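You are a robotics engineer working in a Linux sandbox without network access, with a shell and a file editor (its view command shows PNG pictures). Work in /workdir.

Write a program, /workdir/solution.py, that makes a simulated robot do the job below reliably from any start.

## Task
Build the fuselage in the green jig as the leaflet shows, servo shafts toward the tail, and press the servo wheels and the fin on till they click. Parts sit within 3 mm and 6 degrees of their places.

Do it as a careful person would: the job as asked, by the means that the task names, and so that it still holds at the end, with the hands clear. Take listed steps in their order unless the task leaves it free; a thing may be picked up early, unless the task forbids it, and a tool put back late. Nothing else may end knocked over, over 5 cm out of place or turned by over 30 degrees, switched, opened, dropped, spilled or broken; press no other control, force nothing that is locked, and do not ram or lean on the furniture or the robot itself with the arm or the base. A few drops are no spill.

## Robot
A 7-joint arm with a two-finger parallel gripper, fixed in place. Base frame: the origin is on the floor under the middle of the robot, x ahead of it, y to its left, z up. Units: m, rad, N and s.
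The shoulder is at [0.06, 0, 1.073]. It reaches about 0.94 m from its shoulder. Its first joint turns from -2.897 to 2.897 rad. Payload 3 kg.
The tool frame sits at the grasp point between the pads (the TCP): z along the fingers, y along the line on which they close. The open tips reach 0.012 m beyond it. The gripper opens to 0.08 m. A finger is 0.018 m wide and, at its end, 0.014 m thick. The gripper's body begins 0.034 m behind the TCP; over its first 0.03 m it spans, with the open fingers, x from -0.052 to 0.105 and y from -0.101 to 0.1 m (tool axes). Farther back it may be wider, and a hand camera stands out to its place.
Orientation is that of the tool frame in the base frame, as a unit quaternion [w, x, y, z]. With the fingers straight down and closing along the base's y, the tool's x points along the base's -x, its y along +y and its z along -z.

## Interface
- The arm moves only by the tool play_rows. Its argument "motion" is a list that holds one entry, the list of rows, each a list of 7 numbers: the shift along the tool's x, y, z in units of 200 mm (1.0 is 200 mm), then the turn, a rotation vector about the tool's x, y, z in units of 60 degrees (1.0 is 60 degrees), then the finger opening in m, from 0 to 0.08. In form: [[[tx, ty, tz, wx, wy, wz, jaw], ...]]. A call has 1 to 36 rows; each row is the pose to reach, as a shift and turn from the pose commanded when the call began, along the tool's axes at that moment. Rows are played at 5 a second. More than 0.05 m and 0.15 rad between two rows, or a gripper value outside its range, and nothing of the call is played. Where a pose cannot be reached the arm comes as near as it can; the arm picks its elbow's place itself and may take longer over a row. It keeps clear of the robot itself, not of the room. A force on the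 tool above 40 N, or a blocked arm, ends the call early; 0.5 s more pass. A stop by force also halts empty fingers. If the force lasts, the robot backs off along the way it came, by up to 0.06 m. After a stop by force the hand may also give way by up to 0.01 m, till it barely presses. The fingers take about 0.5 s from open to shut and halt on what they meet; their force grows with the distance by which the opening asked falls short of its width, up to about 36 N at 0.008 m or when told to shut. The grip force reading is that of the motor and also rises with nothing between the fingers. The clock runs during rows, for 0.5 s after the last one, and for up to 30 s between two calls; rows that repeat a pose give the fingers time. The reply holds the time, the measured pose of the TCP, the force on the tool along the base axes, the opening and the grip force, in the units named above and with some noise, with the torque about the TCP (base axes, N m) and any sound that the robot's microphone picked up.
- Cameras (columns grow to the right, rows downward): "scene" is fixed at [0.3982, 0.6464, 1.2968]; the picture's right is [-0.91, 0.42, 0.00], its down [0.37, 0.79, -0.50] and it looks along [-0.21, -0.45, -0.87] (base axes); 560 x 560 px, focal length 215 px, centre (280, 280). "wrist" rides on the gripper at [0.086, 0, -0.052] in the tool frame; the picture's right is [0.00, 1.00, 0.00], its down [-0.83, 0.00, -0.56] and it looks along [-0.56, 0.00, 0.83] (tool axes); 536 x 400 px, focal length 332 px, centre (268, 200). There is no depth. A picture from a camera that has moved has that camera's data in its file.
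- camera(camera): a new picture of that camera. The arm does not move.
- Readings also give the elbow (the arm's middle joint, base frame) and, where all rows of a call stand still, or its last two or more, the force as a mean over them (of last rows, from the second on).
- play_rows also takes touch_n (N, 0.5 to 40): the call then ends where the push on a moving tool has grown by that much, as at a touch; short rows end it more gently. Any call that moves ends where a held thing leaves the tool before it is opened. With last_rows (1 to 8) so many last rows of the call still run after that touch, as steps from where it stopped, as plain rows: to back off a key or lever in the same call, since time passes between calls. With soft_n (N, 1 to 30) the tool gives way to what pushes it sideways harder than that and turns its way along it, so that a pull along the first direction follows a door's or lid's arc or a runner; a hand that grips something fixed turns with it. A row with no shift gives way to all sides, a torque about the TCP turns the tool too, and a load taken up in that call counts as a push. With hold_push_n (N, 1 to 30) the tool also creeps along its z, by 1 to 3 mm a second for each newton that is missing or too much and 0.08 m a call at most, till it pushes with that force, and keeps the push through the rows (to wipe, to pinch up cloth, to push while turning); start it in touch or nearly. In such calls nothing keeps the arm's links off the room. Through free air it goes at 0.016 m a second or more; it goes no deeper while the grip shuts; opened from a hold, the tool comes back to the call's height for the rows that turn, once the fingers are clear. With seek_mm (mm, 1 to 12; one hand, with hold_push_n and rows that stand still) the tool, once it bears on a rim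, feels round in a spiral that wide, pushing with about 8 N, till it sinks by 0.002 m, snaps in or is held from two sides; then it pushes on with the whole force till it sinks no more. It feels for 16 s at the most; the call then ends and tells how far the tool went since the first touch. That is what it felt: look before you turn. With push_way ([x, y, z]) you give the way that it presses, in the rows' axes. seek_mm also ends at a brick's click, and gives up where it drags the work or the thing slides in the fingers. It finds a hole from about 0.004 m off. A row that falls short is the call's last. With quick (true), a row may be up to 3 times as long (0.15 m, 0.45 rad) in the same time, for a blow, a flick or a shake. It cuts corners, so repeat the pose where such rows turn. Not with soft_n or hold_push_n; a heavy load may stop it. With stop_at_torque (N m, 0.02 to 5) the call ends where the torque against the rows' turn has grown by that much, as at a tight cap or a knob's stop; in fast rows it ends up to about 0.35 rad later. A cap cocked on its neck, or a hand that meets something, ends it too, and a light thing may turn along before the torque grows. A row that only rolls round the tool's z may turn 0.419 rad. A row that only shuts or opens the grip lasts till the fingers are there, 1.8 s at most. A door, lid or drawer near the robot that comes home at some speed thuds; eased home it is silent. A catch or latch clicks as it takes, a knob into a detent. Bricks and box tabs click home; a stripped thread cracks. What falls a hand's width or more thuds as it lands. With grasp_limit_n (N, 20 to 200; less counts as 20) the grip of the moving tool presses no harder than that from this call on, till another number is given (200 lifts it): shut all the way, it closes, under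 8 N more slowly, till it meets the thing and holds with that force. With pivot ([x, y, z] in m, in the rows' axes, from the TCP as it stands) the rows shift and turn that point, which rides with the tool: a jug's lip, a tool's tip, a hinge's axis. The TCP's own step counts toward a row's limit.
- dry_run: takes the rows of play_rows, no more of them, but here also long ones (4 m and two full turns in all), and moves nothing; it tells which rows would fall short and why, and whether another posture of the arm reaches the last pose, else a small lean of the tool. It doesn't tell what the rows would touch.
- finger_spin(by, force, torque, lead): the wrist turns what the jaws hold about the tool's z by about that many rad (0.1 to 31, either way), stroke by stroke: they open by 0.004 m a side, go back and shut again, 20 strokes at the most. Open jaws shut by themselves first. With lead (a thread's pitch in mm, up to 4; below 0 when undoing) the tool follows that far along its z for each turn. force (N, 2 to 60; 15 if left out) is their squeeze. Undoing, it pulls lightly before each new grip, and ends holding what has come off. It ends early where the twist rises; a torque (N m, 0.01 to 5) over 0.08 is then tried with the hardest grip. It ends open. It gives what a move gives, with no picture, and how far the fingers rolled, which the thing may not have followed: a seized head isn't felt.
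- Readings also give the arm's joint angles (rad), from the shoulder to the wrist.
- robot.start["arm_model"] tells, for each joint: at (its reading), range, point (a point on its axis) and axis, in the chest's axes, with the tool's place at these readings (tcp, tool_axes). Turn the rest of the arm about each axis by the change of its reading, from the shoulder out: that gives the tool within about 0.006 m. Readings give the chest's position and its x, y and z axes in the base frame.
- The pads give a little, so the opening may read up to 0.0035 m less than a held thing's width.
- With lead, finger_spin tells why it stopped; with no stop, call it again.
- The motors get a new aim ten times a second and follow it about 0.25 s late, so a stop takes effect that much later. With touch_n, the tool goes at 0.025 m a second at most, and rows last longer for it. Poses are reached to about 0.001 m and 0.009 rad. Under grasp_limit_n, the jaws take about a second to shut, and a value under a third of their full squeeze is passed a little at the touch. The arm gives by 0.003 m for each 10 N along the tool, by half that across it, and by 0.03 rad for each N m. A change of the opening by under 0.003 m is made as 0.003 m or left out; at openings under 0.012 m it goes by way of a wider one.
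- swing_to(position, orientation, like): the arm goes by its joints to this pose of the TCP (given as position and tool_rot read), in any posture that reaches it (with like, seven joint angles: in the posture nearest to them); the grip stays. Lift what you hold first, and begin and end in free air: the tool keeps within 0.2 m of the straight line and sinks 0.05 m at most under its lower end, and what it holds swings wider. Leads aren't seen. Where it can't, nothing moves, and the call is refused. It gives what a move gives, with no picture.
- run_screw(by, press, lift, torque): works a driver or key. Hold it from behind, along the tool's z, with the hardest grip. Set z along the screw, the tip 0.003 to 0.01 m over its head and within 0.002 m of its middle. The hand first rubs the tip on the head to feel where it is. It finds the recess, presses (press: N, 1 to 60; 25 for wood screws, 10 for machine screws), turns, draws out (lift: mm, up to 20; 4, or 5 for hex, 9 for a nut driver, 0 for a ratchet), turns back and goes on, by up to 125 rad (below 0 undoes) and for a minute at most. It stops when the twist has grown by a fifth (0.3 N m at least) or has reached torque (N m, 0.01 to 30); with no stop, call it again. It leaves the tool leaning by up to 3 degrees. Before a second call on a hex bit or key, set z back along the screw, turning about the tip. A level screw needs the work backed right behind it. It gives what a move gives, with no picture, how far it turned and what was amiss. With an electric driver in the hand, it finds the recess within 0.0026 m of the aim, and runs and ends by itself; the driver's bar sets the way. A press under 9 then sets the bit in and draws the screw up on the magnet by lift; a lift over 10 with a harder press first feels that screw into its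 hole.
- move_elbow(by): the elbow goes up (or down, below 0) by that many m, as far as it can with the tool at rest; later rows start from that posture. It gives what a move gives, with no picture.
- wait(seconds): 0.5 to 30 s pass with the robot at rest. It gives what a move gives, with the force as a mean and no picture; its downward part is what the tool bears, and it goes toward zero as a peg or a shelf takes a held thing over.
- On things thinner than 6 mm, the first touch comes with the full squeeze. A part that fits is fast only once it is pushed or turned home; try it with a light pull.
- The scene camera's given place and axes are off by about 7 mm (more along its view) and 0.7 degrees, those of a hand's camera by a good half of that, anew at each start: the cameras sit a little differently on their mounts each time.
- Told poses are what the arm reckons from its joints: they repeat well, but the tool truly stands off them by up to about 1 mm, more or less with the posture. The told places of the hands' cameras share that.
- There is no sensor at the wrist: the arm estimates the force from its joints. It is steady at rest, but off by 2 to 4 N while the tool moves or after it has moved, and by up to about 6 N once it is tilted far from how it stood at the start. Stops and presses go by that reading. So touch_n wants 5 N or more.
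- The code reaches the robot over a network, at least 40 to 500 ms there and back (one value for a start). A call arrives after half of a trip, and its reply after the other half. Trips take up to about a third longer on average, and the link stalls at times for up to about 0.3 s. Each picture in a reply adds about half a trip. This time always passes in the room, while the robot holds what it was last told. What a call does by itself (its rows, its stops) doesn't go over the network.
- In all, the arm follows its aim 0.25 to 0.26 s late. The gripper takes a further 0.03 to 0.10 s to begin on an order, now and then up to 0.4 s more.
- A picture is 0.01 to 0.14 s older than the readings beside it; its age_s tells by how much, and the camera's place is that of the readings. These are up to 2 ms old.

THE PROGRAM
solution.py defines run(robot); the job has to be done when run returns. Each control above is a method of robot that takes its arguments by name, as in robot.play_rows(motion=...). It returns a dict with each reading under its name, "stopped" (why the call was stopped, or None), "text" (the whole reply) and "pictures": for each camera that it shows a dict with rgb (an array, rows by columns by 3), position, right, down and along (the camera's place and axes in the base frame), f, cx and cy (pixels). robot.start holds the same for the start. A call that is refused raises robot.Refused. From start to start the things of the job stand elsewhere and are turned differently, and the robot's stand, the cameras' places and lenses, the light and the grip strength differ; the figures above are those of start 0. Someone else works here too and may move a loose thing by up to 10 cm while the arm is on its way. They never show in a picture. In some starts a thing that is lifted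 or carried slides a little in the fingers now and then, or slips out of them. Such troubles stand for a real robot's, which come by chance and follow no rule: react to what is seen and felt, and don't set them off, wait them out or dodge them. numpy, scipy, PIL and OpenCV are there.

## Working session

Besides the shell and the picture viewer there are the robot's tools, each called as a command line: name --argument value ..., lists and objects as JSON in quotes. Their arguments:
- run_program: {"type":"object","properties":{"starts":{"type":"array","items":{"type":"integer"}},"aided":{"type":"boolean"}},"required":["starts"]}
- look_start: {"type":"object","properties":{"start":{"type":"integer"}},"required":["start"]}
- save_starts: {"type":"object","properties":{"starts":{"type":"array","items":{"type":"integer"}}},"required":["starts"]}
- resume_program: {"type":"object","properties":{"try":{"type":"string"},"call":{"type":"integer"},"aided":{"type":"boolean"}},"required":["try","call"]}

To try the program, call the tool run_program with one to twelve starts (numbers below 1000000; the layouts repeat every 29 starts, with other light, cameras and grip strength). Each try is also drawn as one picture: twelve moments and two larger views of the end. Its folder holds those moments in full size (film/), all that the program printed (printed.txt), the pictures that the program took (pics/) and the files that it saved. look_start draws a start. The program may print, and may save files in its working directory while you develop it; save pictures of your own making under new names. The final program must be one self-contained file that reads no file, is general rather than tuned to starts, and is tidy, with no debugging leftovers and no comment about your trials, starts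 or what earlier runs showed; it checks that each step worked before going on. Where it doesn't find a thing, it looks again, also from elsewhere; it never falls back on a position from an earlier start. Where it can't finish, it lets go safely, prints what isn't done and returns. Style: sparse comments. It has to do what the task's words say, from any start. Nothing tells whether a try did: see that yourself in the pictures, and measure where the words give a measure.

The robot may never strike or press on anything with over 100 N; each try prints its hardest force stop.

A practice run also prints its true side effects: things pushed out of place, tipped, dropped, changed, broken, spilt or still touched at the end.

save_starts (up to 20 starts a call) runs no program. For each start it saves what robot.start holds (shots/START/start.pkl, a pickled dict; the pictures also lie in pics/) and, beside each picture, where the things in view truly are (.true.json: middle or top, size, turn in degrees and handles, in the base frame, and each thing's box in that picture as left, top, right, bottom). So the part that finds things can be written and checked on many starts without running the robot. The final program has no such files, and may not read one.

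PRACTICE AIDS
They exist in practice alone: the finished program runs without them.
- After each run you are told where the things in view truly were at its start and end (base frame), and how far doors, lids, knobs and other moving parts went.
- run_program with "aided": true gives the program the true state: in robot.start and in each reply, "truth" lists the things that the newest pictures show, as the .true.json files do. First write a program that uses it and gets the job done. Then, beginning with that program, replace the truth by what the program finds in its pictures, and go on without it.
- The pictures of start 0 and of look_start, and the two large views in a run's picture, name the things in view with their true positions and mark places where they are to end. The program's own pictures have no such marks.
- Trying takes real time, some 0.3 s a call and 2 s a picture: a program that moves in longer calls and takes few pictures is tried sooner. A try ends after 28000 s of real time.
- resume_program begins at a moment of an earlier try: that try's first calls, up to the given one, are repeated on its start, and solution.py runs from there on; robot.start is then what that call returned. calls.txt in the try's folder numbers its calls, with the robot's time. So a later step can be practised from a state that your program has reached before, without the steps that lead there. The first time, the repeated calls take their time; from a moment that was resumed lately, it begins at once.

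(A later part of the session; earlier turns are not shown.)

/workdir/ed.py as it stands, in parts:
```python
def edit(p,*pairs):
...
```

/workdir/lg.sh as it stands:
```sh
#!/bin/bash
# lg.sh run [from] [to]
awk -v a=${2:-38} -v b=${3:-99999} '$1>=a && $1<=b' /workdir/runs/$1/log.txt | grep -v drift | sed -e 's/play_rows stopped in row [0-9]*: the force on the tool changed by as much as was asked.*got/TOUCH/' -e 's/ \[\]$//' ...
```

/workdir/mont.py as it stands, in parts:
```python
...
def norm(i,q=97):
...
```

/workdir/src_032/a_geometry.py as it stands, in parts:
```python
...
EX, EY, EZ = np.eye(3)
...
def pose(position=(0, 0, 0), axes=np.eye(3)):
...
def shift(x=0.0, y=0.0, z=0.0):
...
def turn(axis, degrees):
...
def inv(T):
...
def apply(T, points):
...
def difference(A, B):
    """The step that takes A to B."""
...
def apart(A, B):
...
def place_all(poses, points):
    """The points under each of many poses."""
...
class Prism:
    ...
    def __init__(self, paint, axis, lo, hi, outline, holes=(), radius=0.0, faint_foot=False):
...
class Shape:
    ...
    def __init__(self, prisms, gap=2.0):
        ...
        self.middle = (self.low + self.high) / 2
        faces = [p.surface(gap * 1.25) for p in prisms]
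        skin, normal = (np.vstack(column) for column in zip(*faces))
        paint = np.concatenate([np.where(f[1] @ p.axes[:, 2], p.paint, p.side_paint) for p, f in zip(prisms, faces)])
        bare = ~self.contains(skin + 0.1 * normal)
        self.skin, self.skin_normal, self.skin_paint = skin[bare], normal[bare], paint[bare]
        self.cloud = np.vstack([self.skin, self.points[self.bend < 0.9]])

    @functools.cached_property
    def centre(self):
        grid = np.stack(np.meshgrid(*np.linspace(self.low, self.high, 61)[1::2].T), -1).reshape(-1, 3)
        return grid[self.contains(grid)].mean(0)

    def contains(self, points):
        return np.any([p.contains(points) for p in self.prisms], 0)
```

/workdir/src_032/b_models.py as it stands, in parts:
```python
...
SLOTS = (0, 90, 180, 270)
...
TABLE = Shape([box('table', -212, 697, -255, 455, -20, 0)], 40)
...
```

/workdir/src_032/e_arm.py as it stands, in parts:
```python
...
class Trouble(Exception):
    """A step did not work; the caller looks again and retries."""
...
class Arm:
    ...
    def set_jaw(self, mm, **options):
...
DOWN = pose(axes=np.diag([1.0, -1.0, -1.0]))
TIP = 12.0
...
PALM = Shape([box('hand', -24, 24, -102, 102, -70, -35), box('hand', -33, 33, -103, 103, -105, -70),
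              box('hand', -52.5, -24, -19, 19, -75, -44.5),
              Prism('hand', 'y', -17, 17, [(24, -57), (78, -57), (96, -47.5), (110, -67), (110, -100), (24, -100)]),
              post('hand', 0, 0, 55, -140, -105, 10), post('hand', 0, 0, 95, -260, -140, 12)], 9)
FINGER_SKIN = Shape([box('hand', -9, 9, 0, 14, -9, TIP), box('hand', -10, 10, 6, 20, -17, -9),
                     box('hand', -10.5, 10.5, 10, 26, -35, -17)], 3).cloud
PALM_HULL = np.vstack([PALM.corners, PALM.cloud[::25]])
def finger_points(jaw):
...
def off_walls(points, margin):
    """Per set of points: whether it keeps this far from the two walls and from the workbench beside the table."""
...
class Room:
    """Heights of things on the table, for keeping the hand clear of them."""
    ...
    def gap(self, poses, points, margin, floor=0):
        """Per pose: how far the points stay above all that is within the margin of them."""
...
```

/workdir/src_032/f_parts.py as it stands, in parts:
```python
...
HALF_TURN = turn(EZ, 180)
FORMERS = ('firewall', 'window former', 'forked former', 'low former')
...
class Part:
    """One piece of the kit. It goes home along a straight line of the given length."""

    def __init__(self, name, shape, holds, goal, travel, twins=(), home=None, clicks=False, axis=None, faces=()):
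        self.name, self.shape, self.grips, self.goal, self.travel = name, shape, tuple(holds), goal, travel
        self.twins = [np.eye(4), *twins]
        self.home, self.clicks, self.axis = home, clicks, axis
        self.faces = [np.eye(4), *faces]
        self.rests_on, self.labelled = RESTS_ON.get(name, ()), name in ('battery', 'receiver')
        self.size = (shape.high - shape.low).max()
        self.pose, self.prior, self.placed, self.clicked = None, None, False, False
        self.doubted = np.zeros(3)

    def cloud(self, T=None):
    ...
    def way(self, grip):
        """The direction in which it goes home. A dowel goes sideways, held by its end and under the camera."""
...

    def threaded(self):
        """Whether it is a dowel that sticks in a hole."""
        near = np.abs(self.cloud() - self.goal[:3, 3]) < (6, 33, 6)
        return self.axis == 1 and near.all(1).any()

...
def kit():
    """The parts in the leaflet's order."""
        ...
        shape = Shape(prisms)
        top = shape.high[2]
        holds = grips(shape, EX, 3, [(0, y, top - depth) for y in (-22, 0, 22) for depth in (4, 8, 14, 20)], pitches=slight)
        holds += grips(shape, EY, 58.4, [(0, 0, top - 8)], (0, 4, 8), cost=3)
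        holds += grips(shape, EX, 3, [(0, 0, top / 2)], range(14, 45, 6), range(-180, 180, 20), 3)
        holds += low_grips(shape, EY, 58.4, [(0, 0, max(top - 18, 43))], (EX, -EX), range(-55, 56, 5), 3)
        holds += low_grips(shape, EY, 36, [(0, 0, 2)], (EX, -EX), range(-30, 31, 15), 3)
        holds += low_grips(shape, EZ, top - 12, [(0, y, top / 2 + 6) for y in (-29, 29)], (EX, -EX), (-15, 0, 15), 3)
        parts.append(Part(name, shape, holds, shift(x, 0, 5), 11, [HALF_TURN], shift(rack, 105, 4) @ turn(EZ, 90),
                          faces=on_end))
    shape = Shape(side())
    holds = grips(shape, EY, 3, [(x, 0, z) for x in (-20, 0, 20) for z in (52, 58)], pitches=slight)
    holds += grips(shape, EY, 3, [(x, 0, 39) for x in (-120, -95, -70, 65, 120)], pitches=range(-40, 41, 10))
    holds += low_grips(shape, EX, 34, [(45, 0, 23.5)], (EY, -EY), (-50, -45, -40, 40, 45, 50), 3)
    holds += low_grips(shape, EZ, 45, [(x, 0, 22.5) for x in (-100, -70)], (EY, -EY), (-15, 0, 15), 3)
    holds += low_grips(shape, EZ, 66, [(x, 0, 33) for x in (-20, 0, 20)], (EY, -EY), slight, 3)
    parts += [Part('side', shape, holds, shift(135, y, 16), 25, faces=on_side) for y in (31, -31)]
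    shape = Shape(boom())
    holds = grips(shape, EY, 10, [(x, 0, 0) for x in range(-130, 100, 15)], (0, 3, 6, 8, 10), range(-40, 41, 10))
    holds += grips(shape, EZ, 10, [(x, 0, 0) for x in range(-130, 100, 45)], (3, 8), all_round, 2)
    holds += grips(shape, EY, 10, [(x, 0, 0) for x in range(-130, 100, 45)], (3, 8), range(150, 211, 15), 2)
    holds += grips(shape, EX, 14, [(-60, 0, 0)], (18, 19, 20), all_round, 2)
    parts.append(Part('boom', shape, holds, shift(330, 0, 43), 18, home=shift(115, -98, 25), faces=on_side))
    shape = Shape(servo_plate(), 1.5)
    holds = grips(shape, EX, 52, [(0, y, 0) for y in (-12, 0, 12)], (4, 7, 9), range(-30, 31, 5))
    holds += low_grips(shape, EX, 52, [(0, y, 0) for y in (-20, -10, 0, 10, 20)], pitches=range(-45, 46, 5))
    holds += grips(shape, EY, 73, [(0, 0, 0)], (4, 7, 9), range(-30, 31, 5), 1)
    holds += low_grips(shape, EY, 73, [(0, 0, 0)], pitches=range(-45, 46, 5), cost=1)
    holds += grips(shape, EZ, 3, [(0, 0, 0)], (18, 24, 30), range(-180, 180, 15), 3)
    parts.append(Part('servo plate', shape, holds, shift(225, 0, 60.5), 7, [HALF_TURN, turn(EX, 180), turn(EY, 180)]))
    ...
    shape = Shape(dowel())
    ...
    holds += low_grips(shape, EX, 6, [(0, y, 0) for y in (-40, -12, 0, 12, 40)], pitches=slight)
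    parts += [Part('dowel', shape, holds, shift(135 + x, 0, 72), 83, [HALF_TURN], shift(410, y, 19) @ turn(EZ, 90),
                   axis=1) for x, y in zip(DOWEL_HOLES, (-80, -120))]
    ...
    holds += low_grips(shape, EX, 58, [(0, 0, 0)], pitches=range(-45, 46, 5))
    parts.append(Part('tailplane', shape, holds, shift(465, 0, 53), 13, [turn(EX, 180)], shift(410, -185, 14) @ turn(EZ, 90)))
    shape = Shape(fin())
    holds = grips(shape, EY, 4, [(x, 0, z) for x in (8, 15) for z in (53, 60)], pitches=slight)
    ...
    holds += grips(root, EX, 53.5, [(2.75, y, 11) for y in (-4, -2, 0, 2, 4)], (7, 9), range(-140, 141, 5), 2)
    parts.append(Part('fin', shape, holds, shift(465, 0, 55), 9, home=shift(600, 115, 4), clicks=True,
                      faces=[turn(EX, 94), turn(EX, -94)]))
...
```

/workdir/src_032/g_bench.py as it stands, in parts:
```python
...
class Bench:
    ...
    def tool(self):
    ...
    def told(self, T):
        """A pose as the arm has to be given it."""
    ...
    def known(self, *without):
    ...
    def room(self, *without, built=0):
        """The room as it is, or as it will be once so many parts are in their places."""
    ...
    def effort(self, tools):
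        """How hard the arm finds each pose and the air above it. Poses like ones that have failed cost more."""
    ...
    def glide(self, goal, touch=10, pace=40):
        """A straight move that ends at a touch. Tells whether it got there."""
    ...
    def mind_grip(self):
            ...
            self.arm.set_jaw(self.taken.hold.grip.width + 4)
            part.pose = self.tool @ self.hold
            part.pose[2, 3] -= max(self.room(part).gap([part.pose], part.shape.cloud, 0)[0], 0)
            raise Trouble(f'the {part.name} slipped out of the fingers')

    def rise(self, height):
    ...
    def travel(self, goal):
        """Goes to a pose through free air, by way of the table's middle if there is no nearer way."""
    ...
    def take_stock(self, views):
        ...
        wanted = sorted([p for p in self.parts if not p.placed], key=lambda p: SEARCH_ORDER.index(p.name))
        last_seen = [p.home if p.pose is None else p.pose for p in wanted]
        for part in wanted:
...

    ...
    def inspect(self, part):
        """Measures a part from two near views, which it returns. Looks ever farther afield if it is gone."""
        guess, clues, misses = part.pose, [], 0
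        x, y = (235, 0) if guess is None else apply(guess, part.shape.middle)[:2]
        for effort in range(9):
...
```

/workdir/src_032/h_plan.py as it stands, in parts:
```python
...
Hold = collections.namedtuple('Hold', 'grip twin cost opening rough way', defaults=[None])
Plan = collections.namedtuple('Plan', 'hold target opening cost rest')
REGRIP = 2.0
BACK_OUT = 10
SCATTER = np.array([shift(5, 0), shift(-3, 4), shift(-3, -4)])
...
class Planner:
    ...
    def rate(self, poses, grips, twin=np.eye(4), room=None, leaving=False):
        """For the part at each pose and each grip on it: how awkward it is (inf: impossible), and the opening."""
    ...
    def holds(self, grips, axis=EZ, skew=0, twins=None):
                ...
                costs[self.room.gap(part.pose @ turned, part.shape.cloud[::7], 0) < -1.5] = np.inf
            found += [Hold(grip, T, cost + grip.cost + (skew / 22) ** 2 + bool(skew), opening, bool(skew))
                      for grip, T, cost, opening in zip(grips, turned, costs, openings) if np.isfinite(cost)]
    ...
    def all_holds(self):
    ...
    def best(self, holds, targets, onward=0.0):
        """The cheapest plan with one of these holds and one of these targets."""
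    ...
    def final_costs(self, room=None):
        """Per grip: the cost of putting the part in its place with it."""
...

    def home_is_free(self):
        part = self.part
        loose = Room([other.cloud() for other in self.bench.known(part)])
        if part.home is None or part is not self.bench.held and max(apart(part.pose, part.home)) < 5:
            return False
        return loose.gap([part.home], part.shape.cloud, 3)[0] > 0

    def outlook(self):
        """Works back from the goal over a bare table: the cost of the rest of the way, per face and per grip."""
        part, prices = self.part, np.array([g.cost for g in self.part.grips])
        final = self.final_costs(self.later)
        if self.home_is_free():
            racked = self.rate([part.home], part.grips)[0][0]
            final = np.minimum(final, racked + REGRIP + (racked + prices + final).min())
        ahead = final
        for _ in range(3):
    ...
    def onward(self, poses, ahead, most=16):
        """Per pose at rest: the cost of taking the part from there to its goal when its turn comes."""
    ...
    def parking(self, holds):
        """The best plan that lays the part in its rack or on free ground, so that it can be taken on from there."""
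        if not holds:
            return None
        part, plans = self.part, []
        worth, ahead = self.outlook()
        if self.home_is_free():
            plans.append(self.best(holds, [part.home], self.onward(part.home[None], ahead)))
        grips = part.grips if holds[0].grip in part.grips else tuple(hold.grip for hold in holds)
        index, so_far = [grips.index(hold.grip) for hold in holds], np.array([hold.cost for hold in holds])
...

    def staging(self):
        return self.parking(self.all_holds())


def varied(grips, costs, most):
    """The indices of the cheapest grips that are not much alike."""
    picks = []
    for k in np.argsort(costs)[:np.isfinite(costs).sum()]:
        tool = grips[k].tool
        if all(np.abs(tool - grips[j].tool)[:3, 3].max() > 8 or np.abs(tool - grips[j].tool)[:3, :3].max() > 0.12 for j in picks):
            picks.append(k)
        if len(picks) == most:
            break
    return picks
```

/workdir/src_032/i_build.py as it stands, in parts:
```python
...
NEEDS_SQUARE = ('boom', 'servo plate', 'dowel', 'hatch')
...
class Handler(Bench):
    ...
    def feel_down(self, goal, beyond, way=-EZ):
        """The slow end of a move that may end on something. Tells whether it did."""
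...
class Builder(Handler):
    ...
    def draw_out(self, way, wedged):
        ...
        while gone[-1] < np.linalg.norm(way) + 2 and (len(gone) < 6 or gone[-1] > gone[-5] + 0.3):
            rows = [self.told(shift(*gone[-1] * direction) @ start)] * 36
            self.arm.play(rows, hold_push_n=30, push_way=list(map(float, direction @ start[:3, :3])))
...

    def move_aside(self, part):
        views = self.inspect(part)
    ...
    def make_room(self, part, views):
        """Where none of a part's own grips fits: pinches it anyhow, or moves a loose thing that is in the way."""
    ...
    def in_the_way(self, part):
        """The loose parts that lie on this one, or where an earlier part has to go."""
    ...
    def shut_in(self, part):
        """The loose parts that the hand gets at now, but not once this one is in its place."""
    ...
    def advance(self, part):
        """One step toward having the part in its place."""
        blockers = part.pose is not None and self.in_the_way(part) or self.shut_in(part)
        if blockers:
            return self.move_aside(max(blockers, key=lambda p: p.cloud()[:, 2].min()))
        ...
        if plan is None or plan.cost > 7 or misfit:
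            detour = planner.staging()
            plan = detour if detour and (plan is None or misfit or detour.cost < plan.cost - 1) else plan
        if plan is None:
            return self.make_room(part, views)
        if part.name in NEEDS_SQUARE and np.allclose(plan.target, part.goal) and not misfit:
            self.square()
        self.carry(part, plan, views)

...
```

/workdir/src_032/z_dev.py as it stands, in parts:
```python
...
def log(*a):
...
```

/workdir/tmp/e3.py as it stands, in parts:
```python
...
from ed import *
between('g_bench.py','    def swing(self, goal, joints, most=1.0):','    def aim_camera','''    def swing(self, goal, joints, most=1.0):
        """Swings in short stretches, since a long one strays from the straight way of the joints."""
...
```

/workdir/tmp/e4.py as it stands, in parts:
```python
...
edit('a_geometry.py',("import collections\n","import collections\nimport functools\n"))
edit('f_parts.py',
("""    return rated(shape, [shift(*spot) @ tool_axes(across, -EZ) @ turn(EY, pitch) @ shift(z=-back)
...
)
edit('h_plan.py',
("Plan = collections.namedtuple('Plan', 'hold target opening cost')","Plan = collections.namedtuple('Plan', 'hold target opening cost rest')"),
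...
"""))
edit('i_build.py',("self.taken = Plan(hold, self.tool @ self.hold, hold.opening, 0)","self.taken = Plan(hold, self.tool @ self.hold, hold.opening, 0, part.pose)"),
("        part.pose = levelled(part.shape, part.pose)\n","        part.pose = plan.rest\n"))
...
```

View /workdir/tmp/a.png

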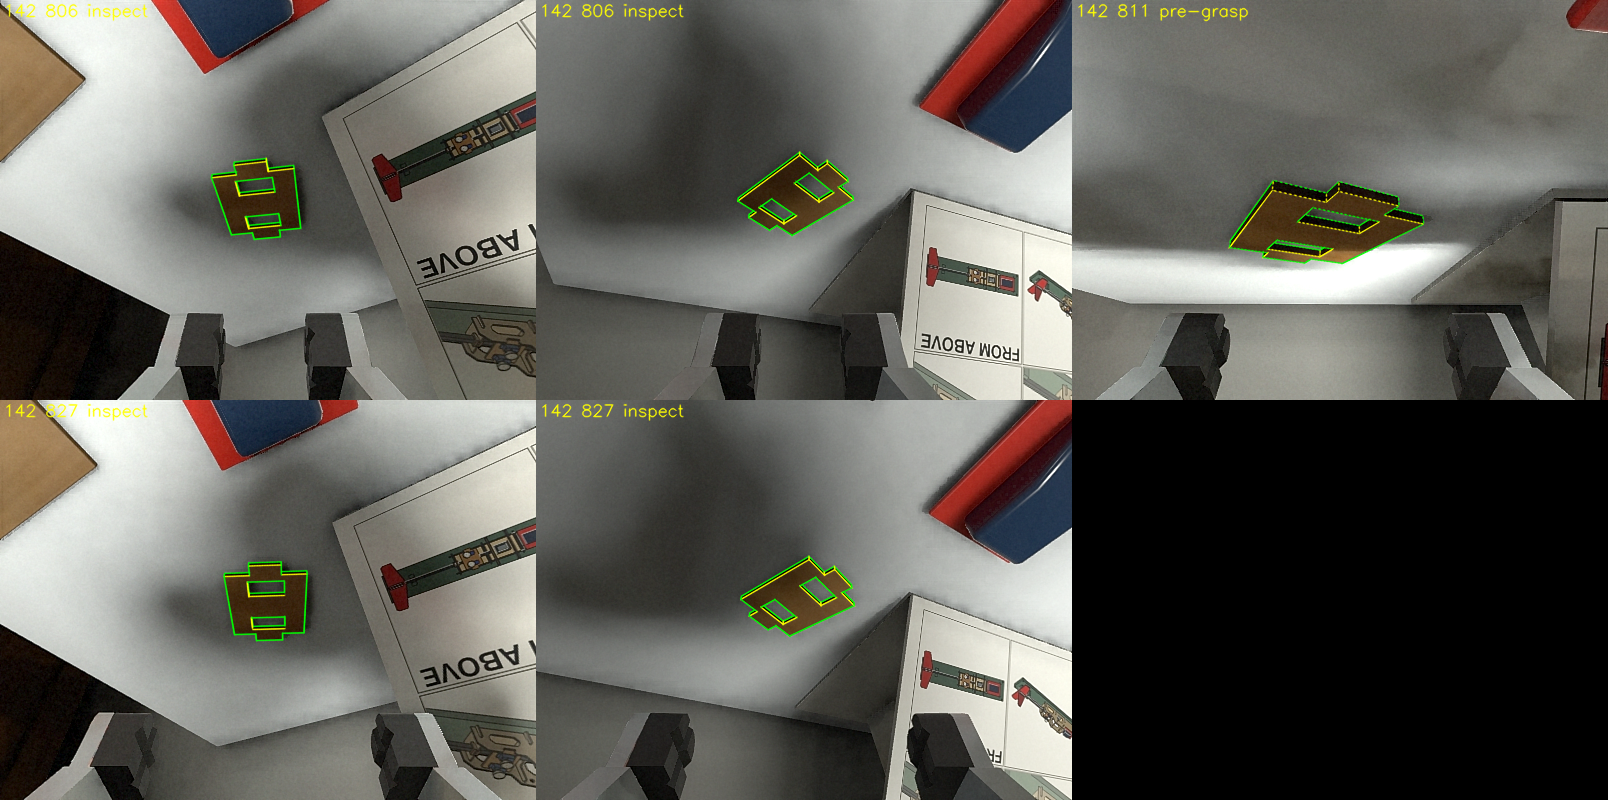

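```bash
cd /workdir && for s in 135 136 137 138 139 140 141 142 143 144 145; do echo "--- $s"; W=175 ./lg.sh 033_start$s 38 | grep -E "former|firewall" | grep -E "DROP|aside|plan|TROUBLE|FAILED" | awk '/DROP/{f=1} f' | head -14; done
```

```text
--- 135
--- 136
196 DROP firewall (41.5 45.3 72.4|-34.7 -.2 -.1) from 72.40
200 TROUBLE the firewall slipped out of the fingers 
218 aside firewall (97.0 105.0 4.0|90.0 0 0) (-13.7 0 46.4|0 -40.0 180.0) 58.40 72.40 72.40 True None 8.46 14.21
228 TROUBLE the grip on the firewall failed 
246 aside firewall (551.4 303.6 1.5|-60.0 82.0 0) (-11.6 -.7 47.3|14.3 -71.1 168.7) 59.00 73.00 73.00 True None 1.13 17.09
274 aside firewall (596.2 258.8 1.5|-60.0 90.0 0) (-11.4 0 51.9|169.3 -89.8 10.6) 59.00 73.00 73.00 True None 1.97 16.92
304 aside firewall (596.2 258.8 1.5|-60.0 90.0 0) (-11.0 -2.7 27.5|-89.9 -.3 -90.1) 56.00 70.00 70.00 True None 1.33 16.28
334 aside firewall (596.2 273.8 1.5|-60.0 90.0 0) (-10.8 -.1 48.2|-78.6 -89.0 -101.2) 59.00 73.00 73.00 True None 1.44 16.44
364 aside firewall (596.2 273.8 1.5|-60.0 90.0 0) (-11.0 -20.2 27.5|90.2 .1 90.1) 56.00 70.00 70.00 True None 1.47 16.47
396 aside firewall (596.2 258.8 1.5|-60.0 90.0 0) (-11.4 -1.7 27.5|-86.2 -.1 -90.2) 56.00 70.00 70.00 True None 1.46 16.42
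426 aside firewall (596.2 258.8 1.5|-60.0 90.0 0) (-10.9 -.3 27.5|90.1 -1.7 90.2) 56.00 70.00 70.00 True None 1.32 16.27
448 FAILED firewall
459 plan window former (90.0 0 5.0|0 0 0) (0 -22.0 61.0|90.0 0 180.0) 3 17.00 17.00 False None .66 .72
498 plan forked former (180.0 0 5.0|0 0 0) (0 -22.0 55.0|90.0 0 180.0) 3 17.00 17.00 False None .63 .63
--- 137
210 DROP window former (165.3 24.8 74.4|-124.4 0 0) from 74.39
214 TROUBLE the window former slipped out of the fingers 
230 aside window former (-113.8 -202.5 1.5|-120.0 -90.0 0) (11.8 0 49.1|0 85.0 -180.0) 58.40 80.00 72.40 False None 4.35 18.67
257 aside window former (445.0 130.0 0|30.0 0 0) (14.1 0 56.5|0 55.0 180.0) 58.40 72.40 72.40 False None 6.53 11.73
297 aside window former (-113.8 -202.5 1.5|60.0 90.0 0) (-12.1 0 57.0|0 90.0 0) 58.40 67.40 72.40 False None 5.02 19.36
327 aside window former (445.0 130.0 0|-150.0 0 0) (-14.1 0 56.5|180.0 55.0 180.0) 58.40 72.40 72.40 False None 6.54 11.73
339 TROUBLE the window former slipped out of the fingers 
350 aside window former (445.0 130.0 0|30.0 0 0) (14.1 0 56.5|0 55.0 180.0) 58.40 72.40 72.40 False None 6.53 11.73
387 aside window former (-113.8 -202.5 1.5|60.0 90.0 0) (-12.1 0 57.0|0 90.0 0) 58.40 67.40 72.40 False None 5.42 19.76
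420 aside window former (445.0 130.0 0|30.0 0 0) (14.1 0 56.5|0 55.0 180.0) 58.40 72.40 72.40 False None 6.54 11.73
458 aside window former (460.0 130.0 0|-150.0 0 0) (-14.1 0 56.5|180.0 55.0 180.0) 58.40 72.40 72.40 True None 7.87 13.07
479 FAILED window former
491 plan forked former (180.0 0 5.0|0 0 0) (0 22.0 55.0|-90.0 0 180.0) 3 17.00 17.00 False None .61 .67
528 plan low former (270.0 0 5.0|0 0 0) (0 22.0 45.0|-90.0 0 180.0) 3 17.00 17.00 False None .64 .71
--- 138
387 DROP forked former (99.2 68.1 37.5|62.3 0 .2) from 37.44
391 TROUBLE the forked former slipped out of the fingers 
409 aside forked former (-80.0 -95.0 0|-120.0 0 0) (-14.0 0 55.2|0 -60.0 180.0) 58.40 80.00 72.40 True None 8.58 14.15
422 TROUBLE the grip on the forked former failed 
434 aside forked former (-128.8 -127.5 1.5|60.0 90.0 0) (-11.1 -29.0 43.5|-90.0 0 -90.0) 63.00 77.00 77.00 False None 4.94 18.87
466 plan forked former (180.0 0 5.0|0 0 0) (13.9 0 59.1|0 45.0 180.0) 58.40 72.40 72.40 False None 7.08 9.18
507 plan low former (270.0 0 5.0|0 0 0) (0 22.0 41.0|-90.0 -10.0 180.0) 3 17.00 17.00 False None .59 .67
--- 139
181 DROP window former (165.0 23.8 66.2|-124.8 .2 -.2) from 66.16
185 TROUBLE the window former slipped out of the fingers 
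194 plan window former (90.0 0 5.0|0 0 0) (0 22.0 61.0|-90.0 0 180.0) 3 17.00 17.00 False None .60 .66
231 plan forked former (180.0 0 5.0|0 0 0) (0 -22.0 55.0|90.0 0 180.0) 3 17.00 17.00 False None .63 .65
243 DROP forked former (181.4 29.2 70.7|-45.9 -.2 .1) from 70.69
247 TROUBLE the forked former slipped out of the fingers 
265 aside forked former (412.5 111.2 1.5|30.0 90.0 0) (-11.1 29.0 43.5|-90.0 0 -90.0) 63.00 80.00 77.00 False None 4.90 17.05
295 plan forked former (180.0 0 5.0|0 0 0) (13.9 0 59.1|0 45.0 180.0) 58.40 72.40 72.40 False None 7.09 9.41
344 plan low former (270.0 0 5.0|0 0 0) (0 22.0 45.0|-90.0 0 180.0) 3 17.00 17.00 False None .64 .70
356 DROP low former (217.7 92.7 36.3|81.0 .5 0) from 36.29
360 TROUBLE the low former slipped out of the fingers 
378 aside low former (438.8 117.8 1.5|-150.0 -90.0 0) (14.0 0 37.4|0 75.0 -180.0) 58.40 72.40 72.40 False None 5.59 20.01
392 TROUBLE the low former slipped out of the fingers 
404 aside low former (438.8 117.8 1.5|-150.0 -90.0 0) (14.0 0 37.4|0 75.0 -180.0) 58.40 72.40 80.00 False None 5.26 19.88
--- 140
253 DROP firewall (49.4 54.3 60.9|31.0 -.4 -.1) from 60.81
257 TROUBLE the firewall slipped out of the fingers 
273 aside firewall (337.5 -110.0 1.5|180.0 90.0 0) (-13.0 -23.4 33.5|105.0 0 90.0) 43.00 57.00 57.00 False None 5.56 27.81
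303 aside firewall (460.0 127.5 1.5|-90.0 90.0 0) (-11.1 0 2.0|180.0 -90.0 0) 36 58.00 50.00 False None 5.19 27.12
334 aside firewall (475.0 127.5 1.5|-90.0 90.0 0) (-11.1 0 2.0|180.0 -90.0 0) 36 50.00 50.00 False None 4.78 26.72
345 TROUBLE the grip on the firewall failed 
355 aside firewall (295.0 -82.5 1.5|90.0 -90.0 0) (11.8 0 50.9|180.0 85.0 0) 58.40 72.40 72.40 False None 5.09 27.13
389 aside firewall (295.0 -82.5 1.5|-90.0 90.0 0) (-11.8 0 50.9|0 85.0 0) 58.40 72.40 72.40 False None 4.95 26.99
423 aside firewall (295.0 -82.5 1.5|-90.0 90.0 0) (-11.8 0 50.9|0 85.0 0) 58.40 72.40 72.40 False None 4.95 26.99
457 aside firewall (295.0 -82.5 1.5|-90.0 90.0 0) (-11.8 0 50.9|0 85.0 0) 58.40 72.40 72.40 False None 4.95 26.98
491 aside firewall (295.0 -82.5 1.5|-90.0 90.0 0) (-11.8 0 50.9|0 85.0 0) 58.40 72.40 72.40 False None 4.95 26.99
514 FAILED firewall
526 plan window former (90.0 0 5.0|0 0 0) (0 -22.0 61.0|90.0 0 180.0) 3 17.00 17.00 False None .66 .72
540 DROP window former (132.2 18.0 82.4|-69.4 .2 -.1) from 82.32
--- 141
--- 142
232 DROP firewall (29.7 42.4 72.7|-.1 -.1 0) from 72.65
236 TROUBLE the firewall slipped out of the fingers 
253 aside firewall (-71.2 38.8 1.5|-150.0 90.0 0) (-11.1 29.0 33.5|-90.0 0 -90.0) 43.00 57.00 57.00 False None 5.05 26.87
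289 aside firewall (-71.2 -6.2 1.5|-150.0 90.0 0) (-11.1 0 2.0|180.0 -90.0 0) 36 50.00 58.00 False None 4.78 26.71
304 TROUBLE the firewall slipped out of the fingers 
316 aside firewall (-86.2 -171.2 1.5|-150.0 90.0 0) (-11.1 0 2.0|0 90.0 0) 36 58.00 50.00 False None 5.13 26.68
325 TROUBLE the fingers met something by the firewall 
336 aside firewall (-52.5 -35.0 1.5|180.0 90.0 0) (-11.8 0 50.9|0 85.0 0) 58.40 72.40 72.40 False None 4.91 26.91
367 aside firewall (-71.2 38.8 1.5|-150.0 90.0 0) (-11.1 29.0 33.5|-90.0 0 -90.0) 43.00 57.00 57.00 False None 5.05 26.67
401 aside firewall (-71.2 38.8 1.5|-150.0 90.0 0) (-11.1 29.0 33.5|-90.0 0 -90.0) 43.00 57.00 57.00 False None 5.05 26.67
436 aside firewall (-86.2 8.8 1.5|-150.0 90.0 0) (-11.1 0 2.0|180.0 -90.0 0) 36 50.00 50.00 False None 4.78 26.35
467 aside firewall (-86.2 8.8 1.5|-150.0 90.0 0) (-11.1 0 2.0|180.0 -90.0 0) 36 58.00 58.00 False None 4.98 26.95
487 FAILED firewall
496 plan window former (90.0 0 5.0|0 0 0) (0 -22.0 61.0|90.0 0 180.0) 3 17.00 17.00 False None .66 .72
--- 143
212 DROP window former (310.1 98.6 36.1|96.9 0 -.3) from 36.05
217 TROUBLE the window former slipped out of the fingers 
233 plan window former (90.0 0 5.0|0 0 0) (0 22.0 61.0|-90.0 -10.0 180.0) 3 17.00 17.00 False None .65 .79
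270 plan forked former (180.0 0 5.0|0 0 0) (0 -22.0 55.0|90.0 0 180.0) 3 17.00 17.00 False None .63 .63
283 DROP forked former (181.2 3.4 43.4|-4.5 -.1 .1) from 43.34
287 TROUBLE the forked former slipped out of the fingers 
449 TROUBLE the forked former was not found 
635 TROUBLE the forked former was not found 
832 TROUBLE the forked former was not found 
832 FAILED forked former
840 plan low former (270.0 0 5.0|0 0 0) (0 0 49.0|0 0 180.0) 58.40 72.40 67.40 False None 4.53 5.13
1565 RESULT ['forked former', 'side', 'servo plate', 'servo', 'servo', 'servo wheel', 'servo wheel', 'dowel', 'dowel', 'hatch', 'tailplane', 'fin']
--- 144
318 DROP low former (209.3 103.9 36.0|-90.2 -1.3 .1) from 35.97
322 TROUBLE the low former slipped out of the fingers 
332 plan low former (270.0 0 5.0|0 0 0) (0 0 49.0|180.0 0 180.0) 58.40 72.40 67.40 False None 4.50 5.21
--- 145
263 DROP window former (290.8 95.1 60.3|-89.8 .3 -.1) from 60.30
267 TROUBLE the window former slipped out of the fingers 
284 plan window former (90.0 0 5.0|0 0 0) (14.1 0 57.8|180.0 -50.0 180.0) 58.40 64.40 72.40 False None 10.17 12.87
326 plan forked former (180.0 0 5.0|0 0 0) (0 22.0 55.0|90.0 10.0 180.0) 3 17.00 17.00 False None .77 .91
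365 plan low former (270.0 0 5.0|0 0 0) (0 -22.0 45.0|90.0 0 180.0) 3 17.00 17.00 False None .64 .70
```

```bash
cd /workdir && cp -r src src_033 && cat > tmp/e1.py <<'EOF'
from ed import *
edit('f_parts.py',
("""    def __init__(self, name, shape, holds, goal, travel, twins=(), home=None, clicks=False, axis=None, faces=()):
        self.name, self.shape, self.grips, self.goal, self.travel = name, shape, tuple(holds), goal, travel
        self.twins = [np.eye(4), *twins]
        self.home, self.clicks, self.axis = home, clicks, axis
        self.faces = [np.eye(4), *faces]
""","""    def __init__(self, name, shape, holds, goal, travel, twins=(), stands=(), clicks=False, axis=None, faces=()):
        self.name, self.shape, self.grips, self.goal, self.travel = name, shape, tuple(holds), goal, travel
        self.twins = [np.eye(4), *twins]
        self.stands, self.clicks, self.axis = stands, clicks, axis
        self.faces = [np.eye(4)] * (name not in FORMERS) + list(faces)
"""),
('''    """One piece of the kit. It goes home along a straight line of the given length."""
''','''    """One piece of the kit. It goes home along a straight line of the given length.

    Twins are the turns that leave it the same, stands the racks and slots that hold it up, faces its ways to lie.
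    """
'''),
("self.pose, self.prior, self.placed, self.clicked = None, None, False, False","self.pose, self.prior, self.placed, self.clicked, self.dropped = None, None, False, False, False"),
("""        parts.append(Part(name, shape, holds, shift(x, 0, 5), 11, [HALF_TURN], shift(rack, 105, 4) @ turn(EZ, 90),
                          faces=on_end))
""","""        stands = [shift(rack, 105, 4) @ turn(EZ, 90), *(shift(later, 0, 5) for later in SLOTS if later > x)]
        parts.append(Part(name, shape, holds, shift(x, 0, 5), 11, [HALF_TURN], stands, faces=on_end))
"""),
("home=shift(115, -98, 25)","stands=[shift(115, -98, 25)]"),
("[HALF_TURN], shift(410, y, 19) @ turn(EZ, 90),","[HALF_TURN], [shift(410, y, 19) @ turn(EZ, 90)],"),
("[turn(EX, 180)], shift(410, -185, 14) @ turn(EZ, 90)))","[turn(EX, 180)],\n                      [shift(410, -185, 14) @ turn(EZ, 90)]))"),
("home=shift(600, 115, 4)","stands=[shift(600, 115, 4)]"),
)
edit('g_bench.py',
("last_seen = [p.home if p.pose is None else p.pose for p in wanted]","last_seen = [p.stands[0] if p.pose is None and p.stands else p.pose for p in wanted]"),
("""            part.pose = self.tool @ self.hold
            part.pose[2, 3] -=""","""            part.pose, part.dropped = self.tool @ self.hold, True
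            part.pose[2, 3] -="""),
("""        guess, clues, misses = part.pose, [], 0
""","""        guess, clues, misses, part.dropped = part.pose, [], 0, False
"""),
)
edit('h_plan.py',
("""Plan = collections.namedtuple('Plan', 'hold target opening cost rest')
""","""Plan = collections.namedtuple('Plan', 'hold target opening cost rest')
Drag = collections.namedtuple('Drag', 'tool target cost')
"""),
("""    def home_is_free(self):
        part = self.part
        loose = Room([other.cloud() for other in self.bench.known(part)])
        if part.home is None or part is not self.bench.held and max(apart(part.pose, part.home)) < 5:
            return False
        return loose.gap([part.home], part.shape.cloud, 3)[0] > 0
""","""    def free_stands(self):
        \"\"\"The part's stands that are empty, each with its price.\"\"\"
        part = self.part
        loose = Room([other.cloud() for other in self.bench.known(part)])
        return [(T, 2 * (k > 0)) for k, T in enumerate(part.stands) if loose.gap([T], part.shape.cloud, 3)[0] > 0
                and (part is self.bench.held or max(apart(part.pose, T)) > 5)]
"""),
("""        final = self.final_costs(self.later)
        if self.home_is_free():
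            racked = self.rate([part.home], part.grips)[0][0]
            final = np.minimum(final, racked + REGRIP + (racked + prices + final).min())
""","""        final = straight = self.final_costs(self.later)
        for stand, price in self.free_stands():
            there = self.rate([stand], part.grips)[0][0]
            final = np.minimum(final, there + price + REGRIP + (there + prices + straight).min())
"""),
("""        part, plans = self.part, []
        worth, ahead = self.outlook()
        if self.home_is_free():
            plans.append(self.best(holds, [part.home], self.onward(part.home[None], ahead)))
""","""        part, (worth, ahead) = self.part, self.outlook
        plans = [self.best(holds, [stand], price + self.onward(stand[None], ahead)) for stand, price in self.free_stands()]
"""),
("""    def outlook(self):""","""    @functools.cached_property
    def outlook(self):"""),
("lays the part in its rack or on free ground","lays the part in a stand or on free ground"),
("""    def staging(self):
        return self.parking(self.all_holds())
""","""    def staging(self):
        return self.parking(self.all_holds())

    def dragging(self):
        \"\"\"The best way to slide a flat part over the table, under the shut fingertips, to where it is easier to take.\"\"\"
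        part, cloud = self.part, self.part.cloud()
        if not part.flat():
            return None
        moves = np.array([turn(EZ, yaw) @ shift(length) @ turn(EZ, -yaw) for yaw in range(0, 360, 20) for length in (25, 50, 80, 120)])
        footprint, ends = cloud[::5] * (1, 1, 0), place_all(moves, cloud[::40])[..., :2]
        free = ((ends > TABLE.low[:2] + 30) & (ends < TABLE.high[:2] - 30)).all((1, 2)) & (self.room.gap(moves, footprint, 6) >= 0)
        moves = moves[free]
        for share in (0.2, 0.4, 0.6, 0.8):
            moves = moves[self.room.gap(np.eye(4) + share * (moves - np.eye(4)), footprint, 0) >= 0]
        if not len(moves):
            return None
        spot = (*apply(part.pose, part.shape.centre)[:2], cloud[:, 2].max())
        tools = np.array([shift(*spot) @ turn(EZ, yaw) @ DOWN @ turn(EY, pitch) @ shift(9 * np.sign(pitch), 0, -TIP)
                          for yaw in range(0, 360, 15) for pitch in (-30, -15, 0, 15, 30, 45)])
        hand = np.vstack([PALM.cloud, finger_points(0)[FINGER_SKIN[:, 2].repeat(2) < 0]])

        def awkward(poses):
            fine = (self.room.gap(poses, hand, 4) > 2) & off_walls(place_all(poses, PALM_HULL), 14)
            return np.where(fine, self.bench.effort(poses) + 1 + poses[:, 2, 2], np.inf)

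        ahead = self.onward(moves @ part.pose, self.outlook[1]) + np.linalg.norm(moves[:, :2, 3], axis=1) / 150
        costs = awkward(tools)
        drags = [Drag(tools[j], moves[i] @ part.pose, 2 + ahead[i] + max(costs[j], *awkward(np.array([half, moves[i]]) @ tools[j])))
                 for i in np.argsort(ahead)[:6] for half in [(np.eye(4) + moves[i]) / 2] for j in np.argsort(costs)[:6]]
        return min((drag for drag in drags if np.isfinite(drag.cost)), key=lambda drag: drag.cost, default=None)
"""),
("""            found += [Hold(grip, T, cost + grip.cost + (skew / 22) ** 2 + bool(skew), opening, bool(skew))""",
"""            found += [Hold(grip, T, cost + grip.cost + (skew / 22) ** 2 + bool(skew) * (1 + 3 * part.flat()), opening, bool(skew))"""),
)
edit('f_parts.py',
("""    def threaded(self):""","""    def flat(self):
        \"\"\"Whether it lies on the table as a thin sheet.\"\"\"
        return apply(self.pose, self.shape.corners)[:, 2].max() < 5.5

    def threaded(self):"""))
edit('i_build.py',
("""            rows = [self.told(shift(*gone[-1] * direction) @ start)] * 36""","""            rows = [self.told(shift(*gone[-1] * direction - 2 * EZ) @ start)] * 36"""),
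("""    def move_aside(self, part):""","""    def drag(self, part, plan):
        self.arm.set_jaw(0)
        self.failures.append(plan.tool)
        self.travel(shift(z=15) @ plan.tool)
        self.feel_down(plan.tool, 6)
        log('drag', part.name, plan.tool, plan.target, plan.cost, difference(plan.tool, self.tool), self.arm.force)  # dev
        if self.tool[2, 3] > plan.tool[2, 3] + 2:
            raise Trouble(f'the fingers met something by the {part.name}')
        start = self.tool
        self.glide(shift(z=-1) @ plan.target @ inv(part.pose) @ start, 25, 3)
        log('dragged', (self.tool - start)[:3, 3], self.arm.force)  # dev
        part.pose = shift(*(self.tool - start)[:2, 3]) @ part.pose
        self.rise(30)

    def move_aside(self, part):"""),
("""        blockers = part.pose is not None and self.in_the_way(part) or self.shut_in(part)
""","""        for other in self.parts:
            if other.dropped and other is not part:
                self.inspect(other)
        blockers = part.pose is not None and self.in_the_way(part) or self.shut_in(part)
"""),
("""            detour = planner.staging()
            plan = detour""","""            detour = min(filter(None, (planner.staging(), planner.dragging())), key=lambda way: way.cost, default=None)
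            plan = detour"""),
("""            return self.make_room(part, views)
        if part.name in NEEDS_SQUARE""","""            return self.make_room(part, views)
        if isinstance(plan, Drag):
            return self.drag(part, plan)
        if part.name in NEEDS_SQUARE"""),
)
EOF
python3 tmp/e1.py 2>&1 || PYTHONPATH=. python3 tmp/e1.py; grep -n "home" src/*.py | grep -v "goes home" | head -20; grep -n "centre" src/a_geometry.py
```

```text
src/g_bench.py:201:        home = math.atan2(toward[1], toward[0]) / DEG
src/g_bench.py:203:        cameras = np.array([camera_toward(target, *(change + (distance, home + azimuth, tilt))) for change in changes])
src/i_build.py:37:    """The last few centimetres of the held part's way home."""
src/i_build.py:366:        home = np.allclose(plan.target, part.goal)
src/i_build.py:368:        log('plan' if home else 'aside', part.name, plan.target, plan.hold.grip.tool, plan.hold.grip.width, plan.hold.opening, plan.opening, plan.hold.rough, plan.hold.way, plan.hold.cost, plan.cost)  # dev
src/i_build.py:375:        if home:
241:    def centre(self):
```

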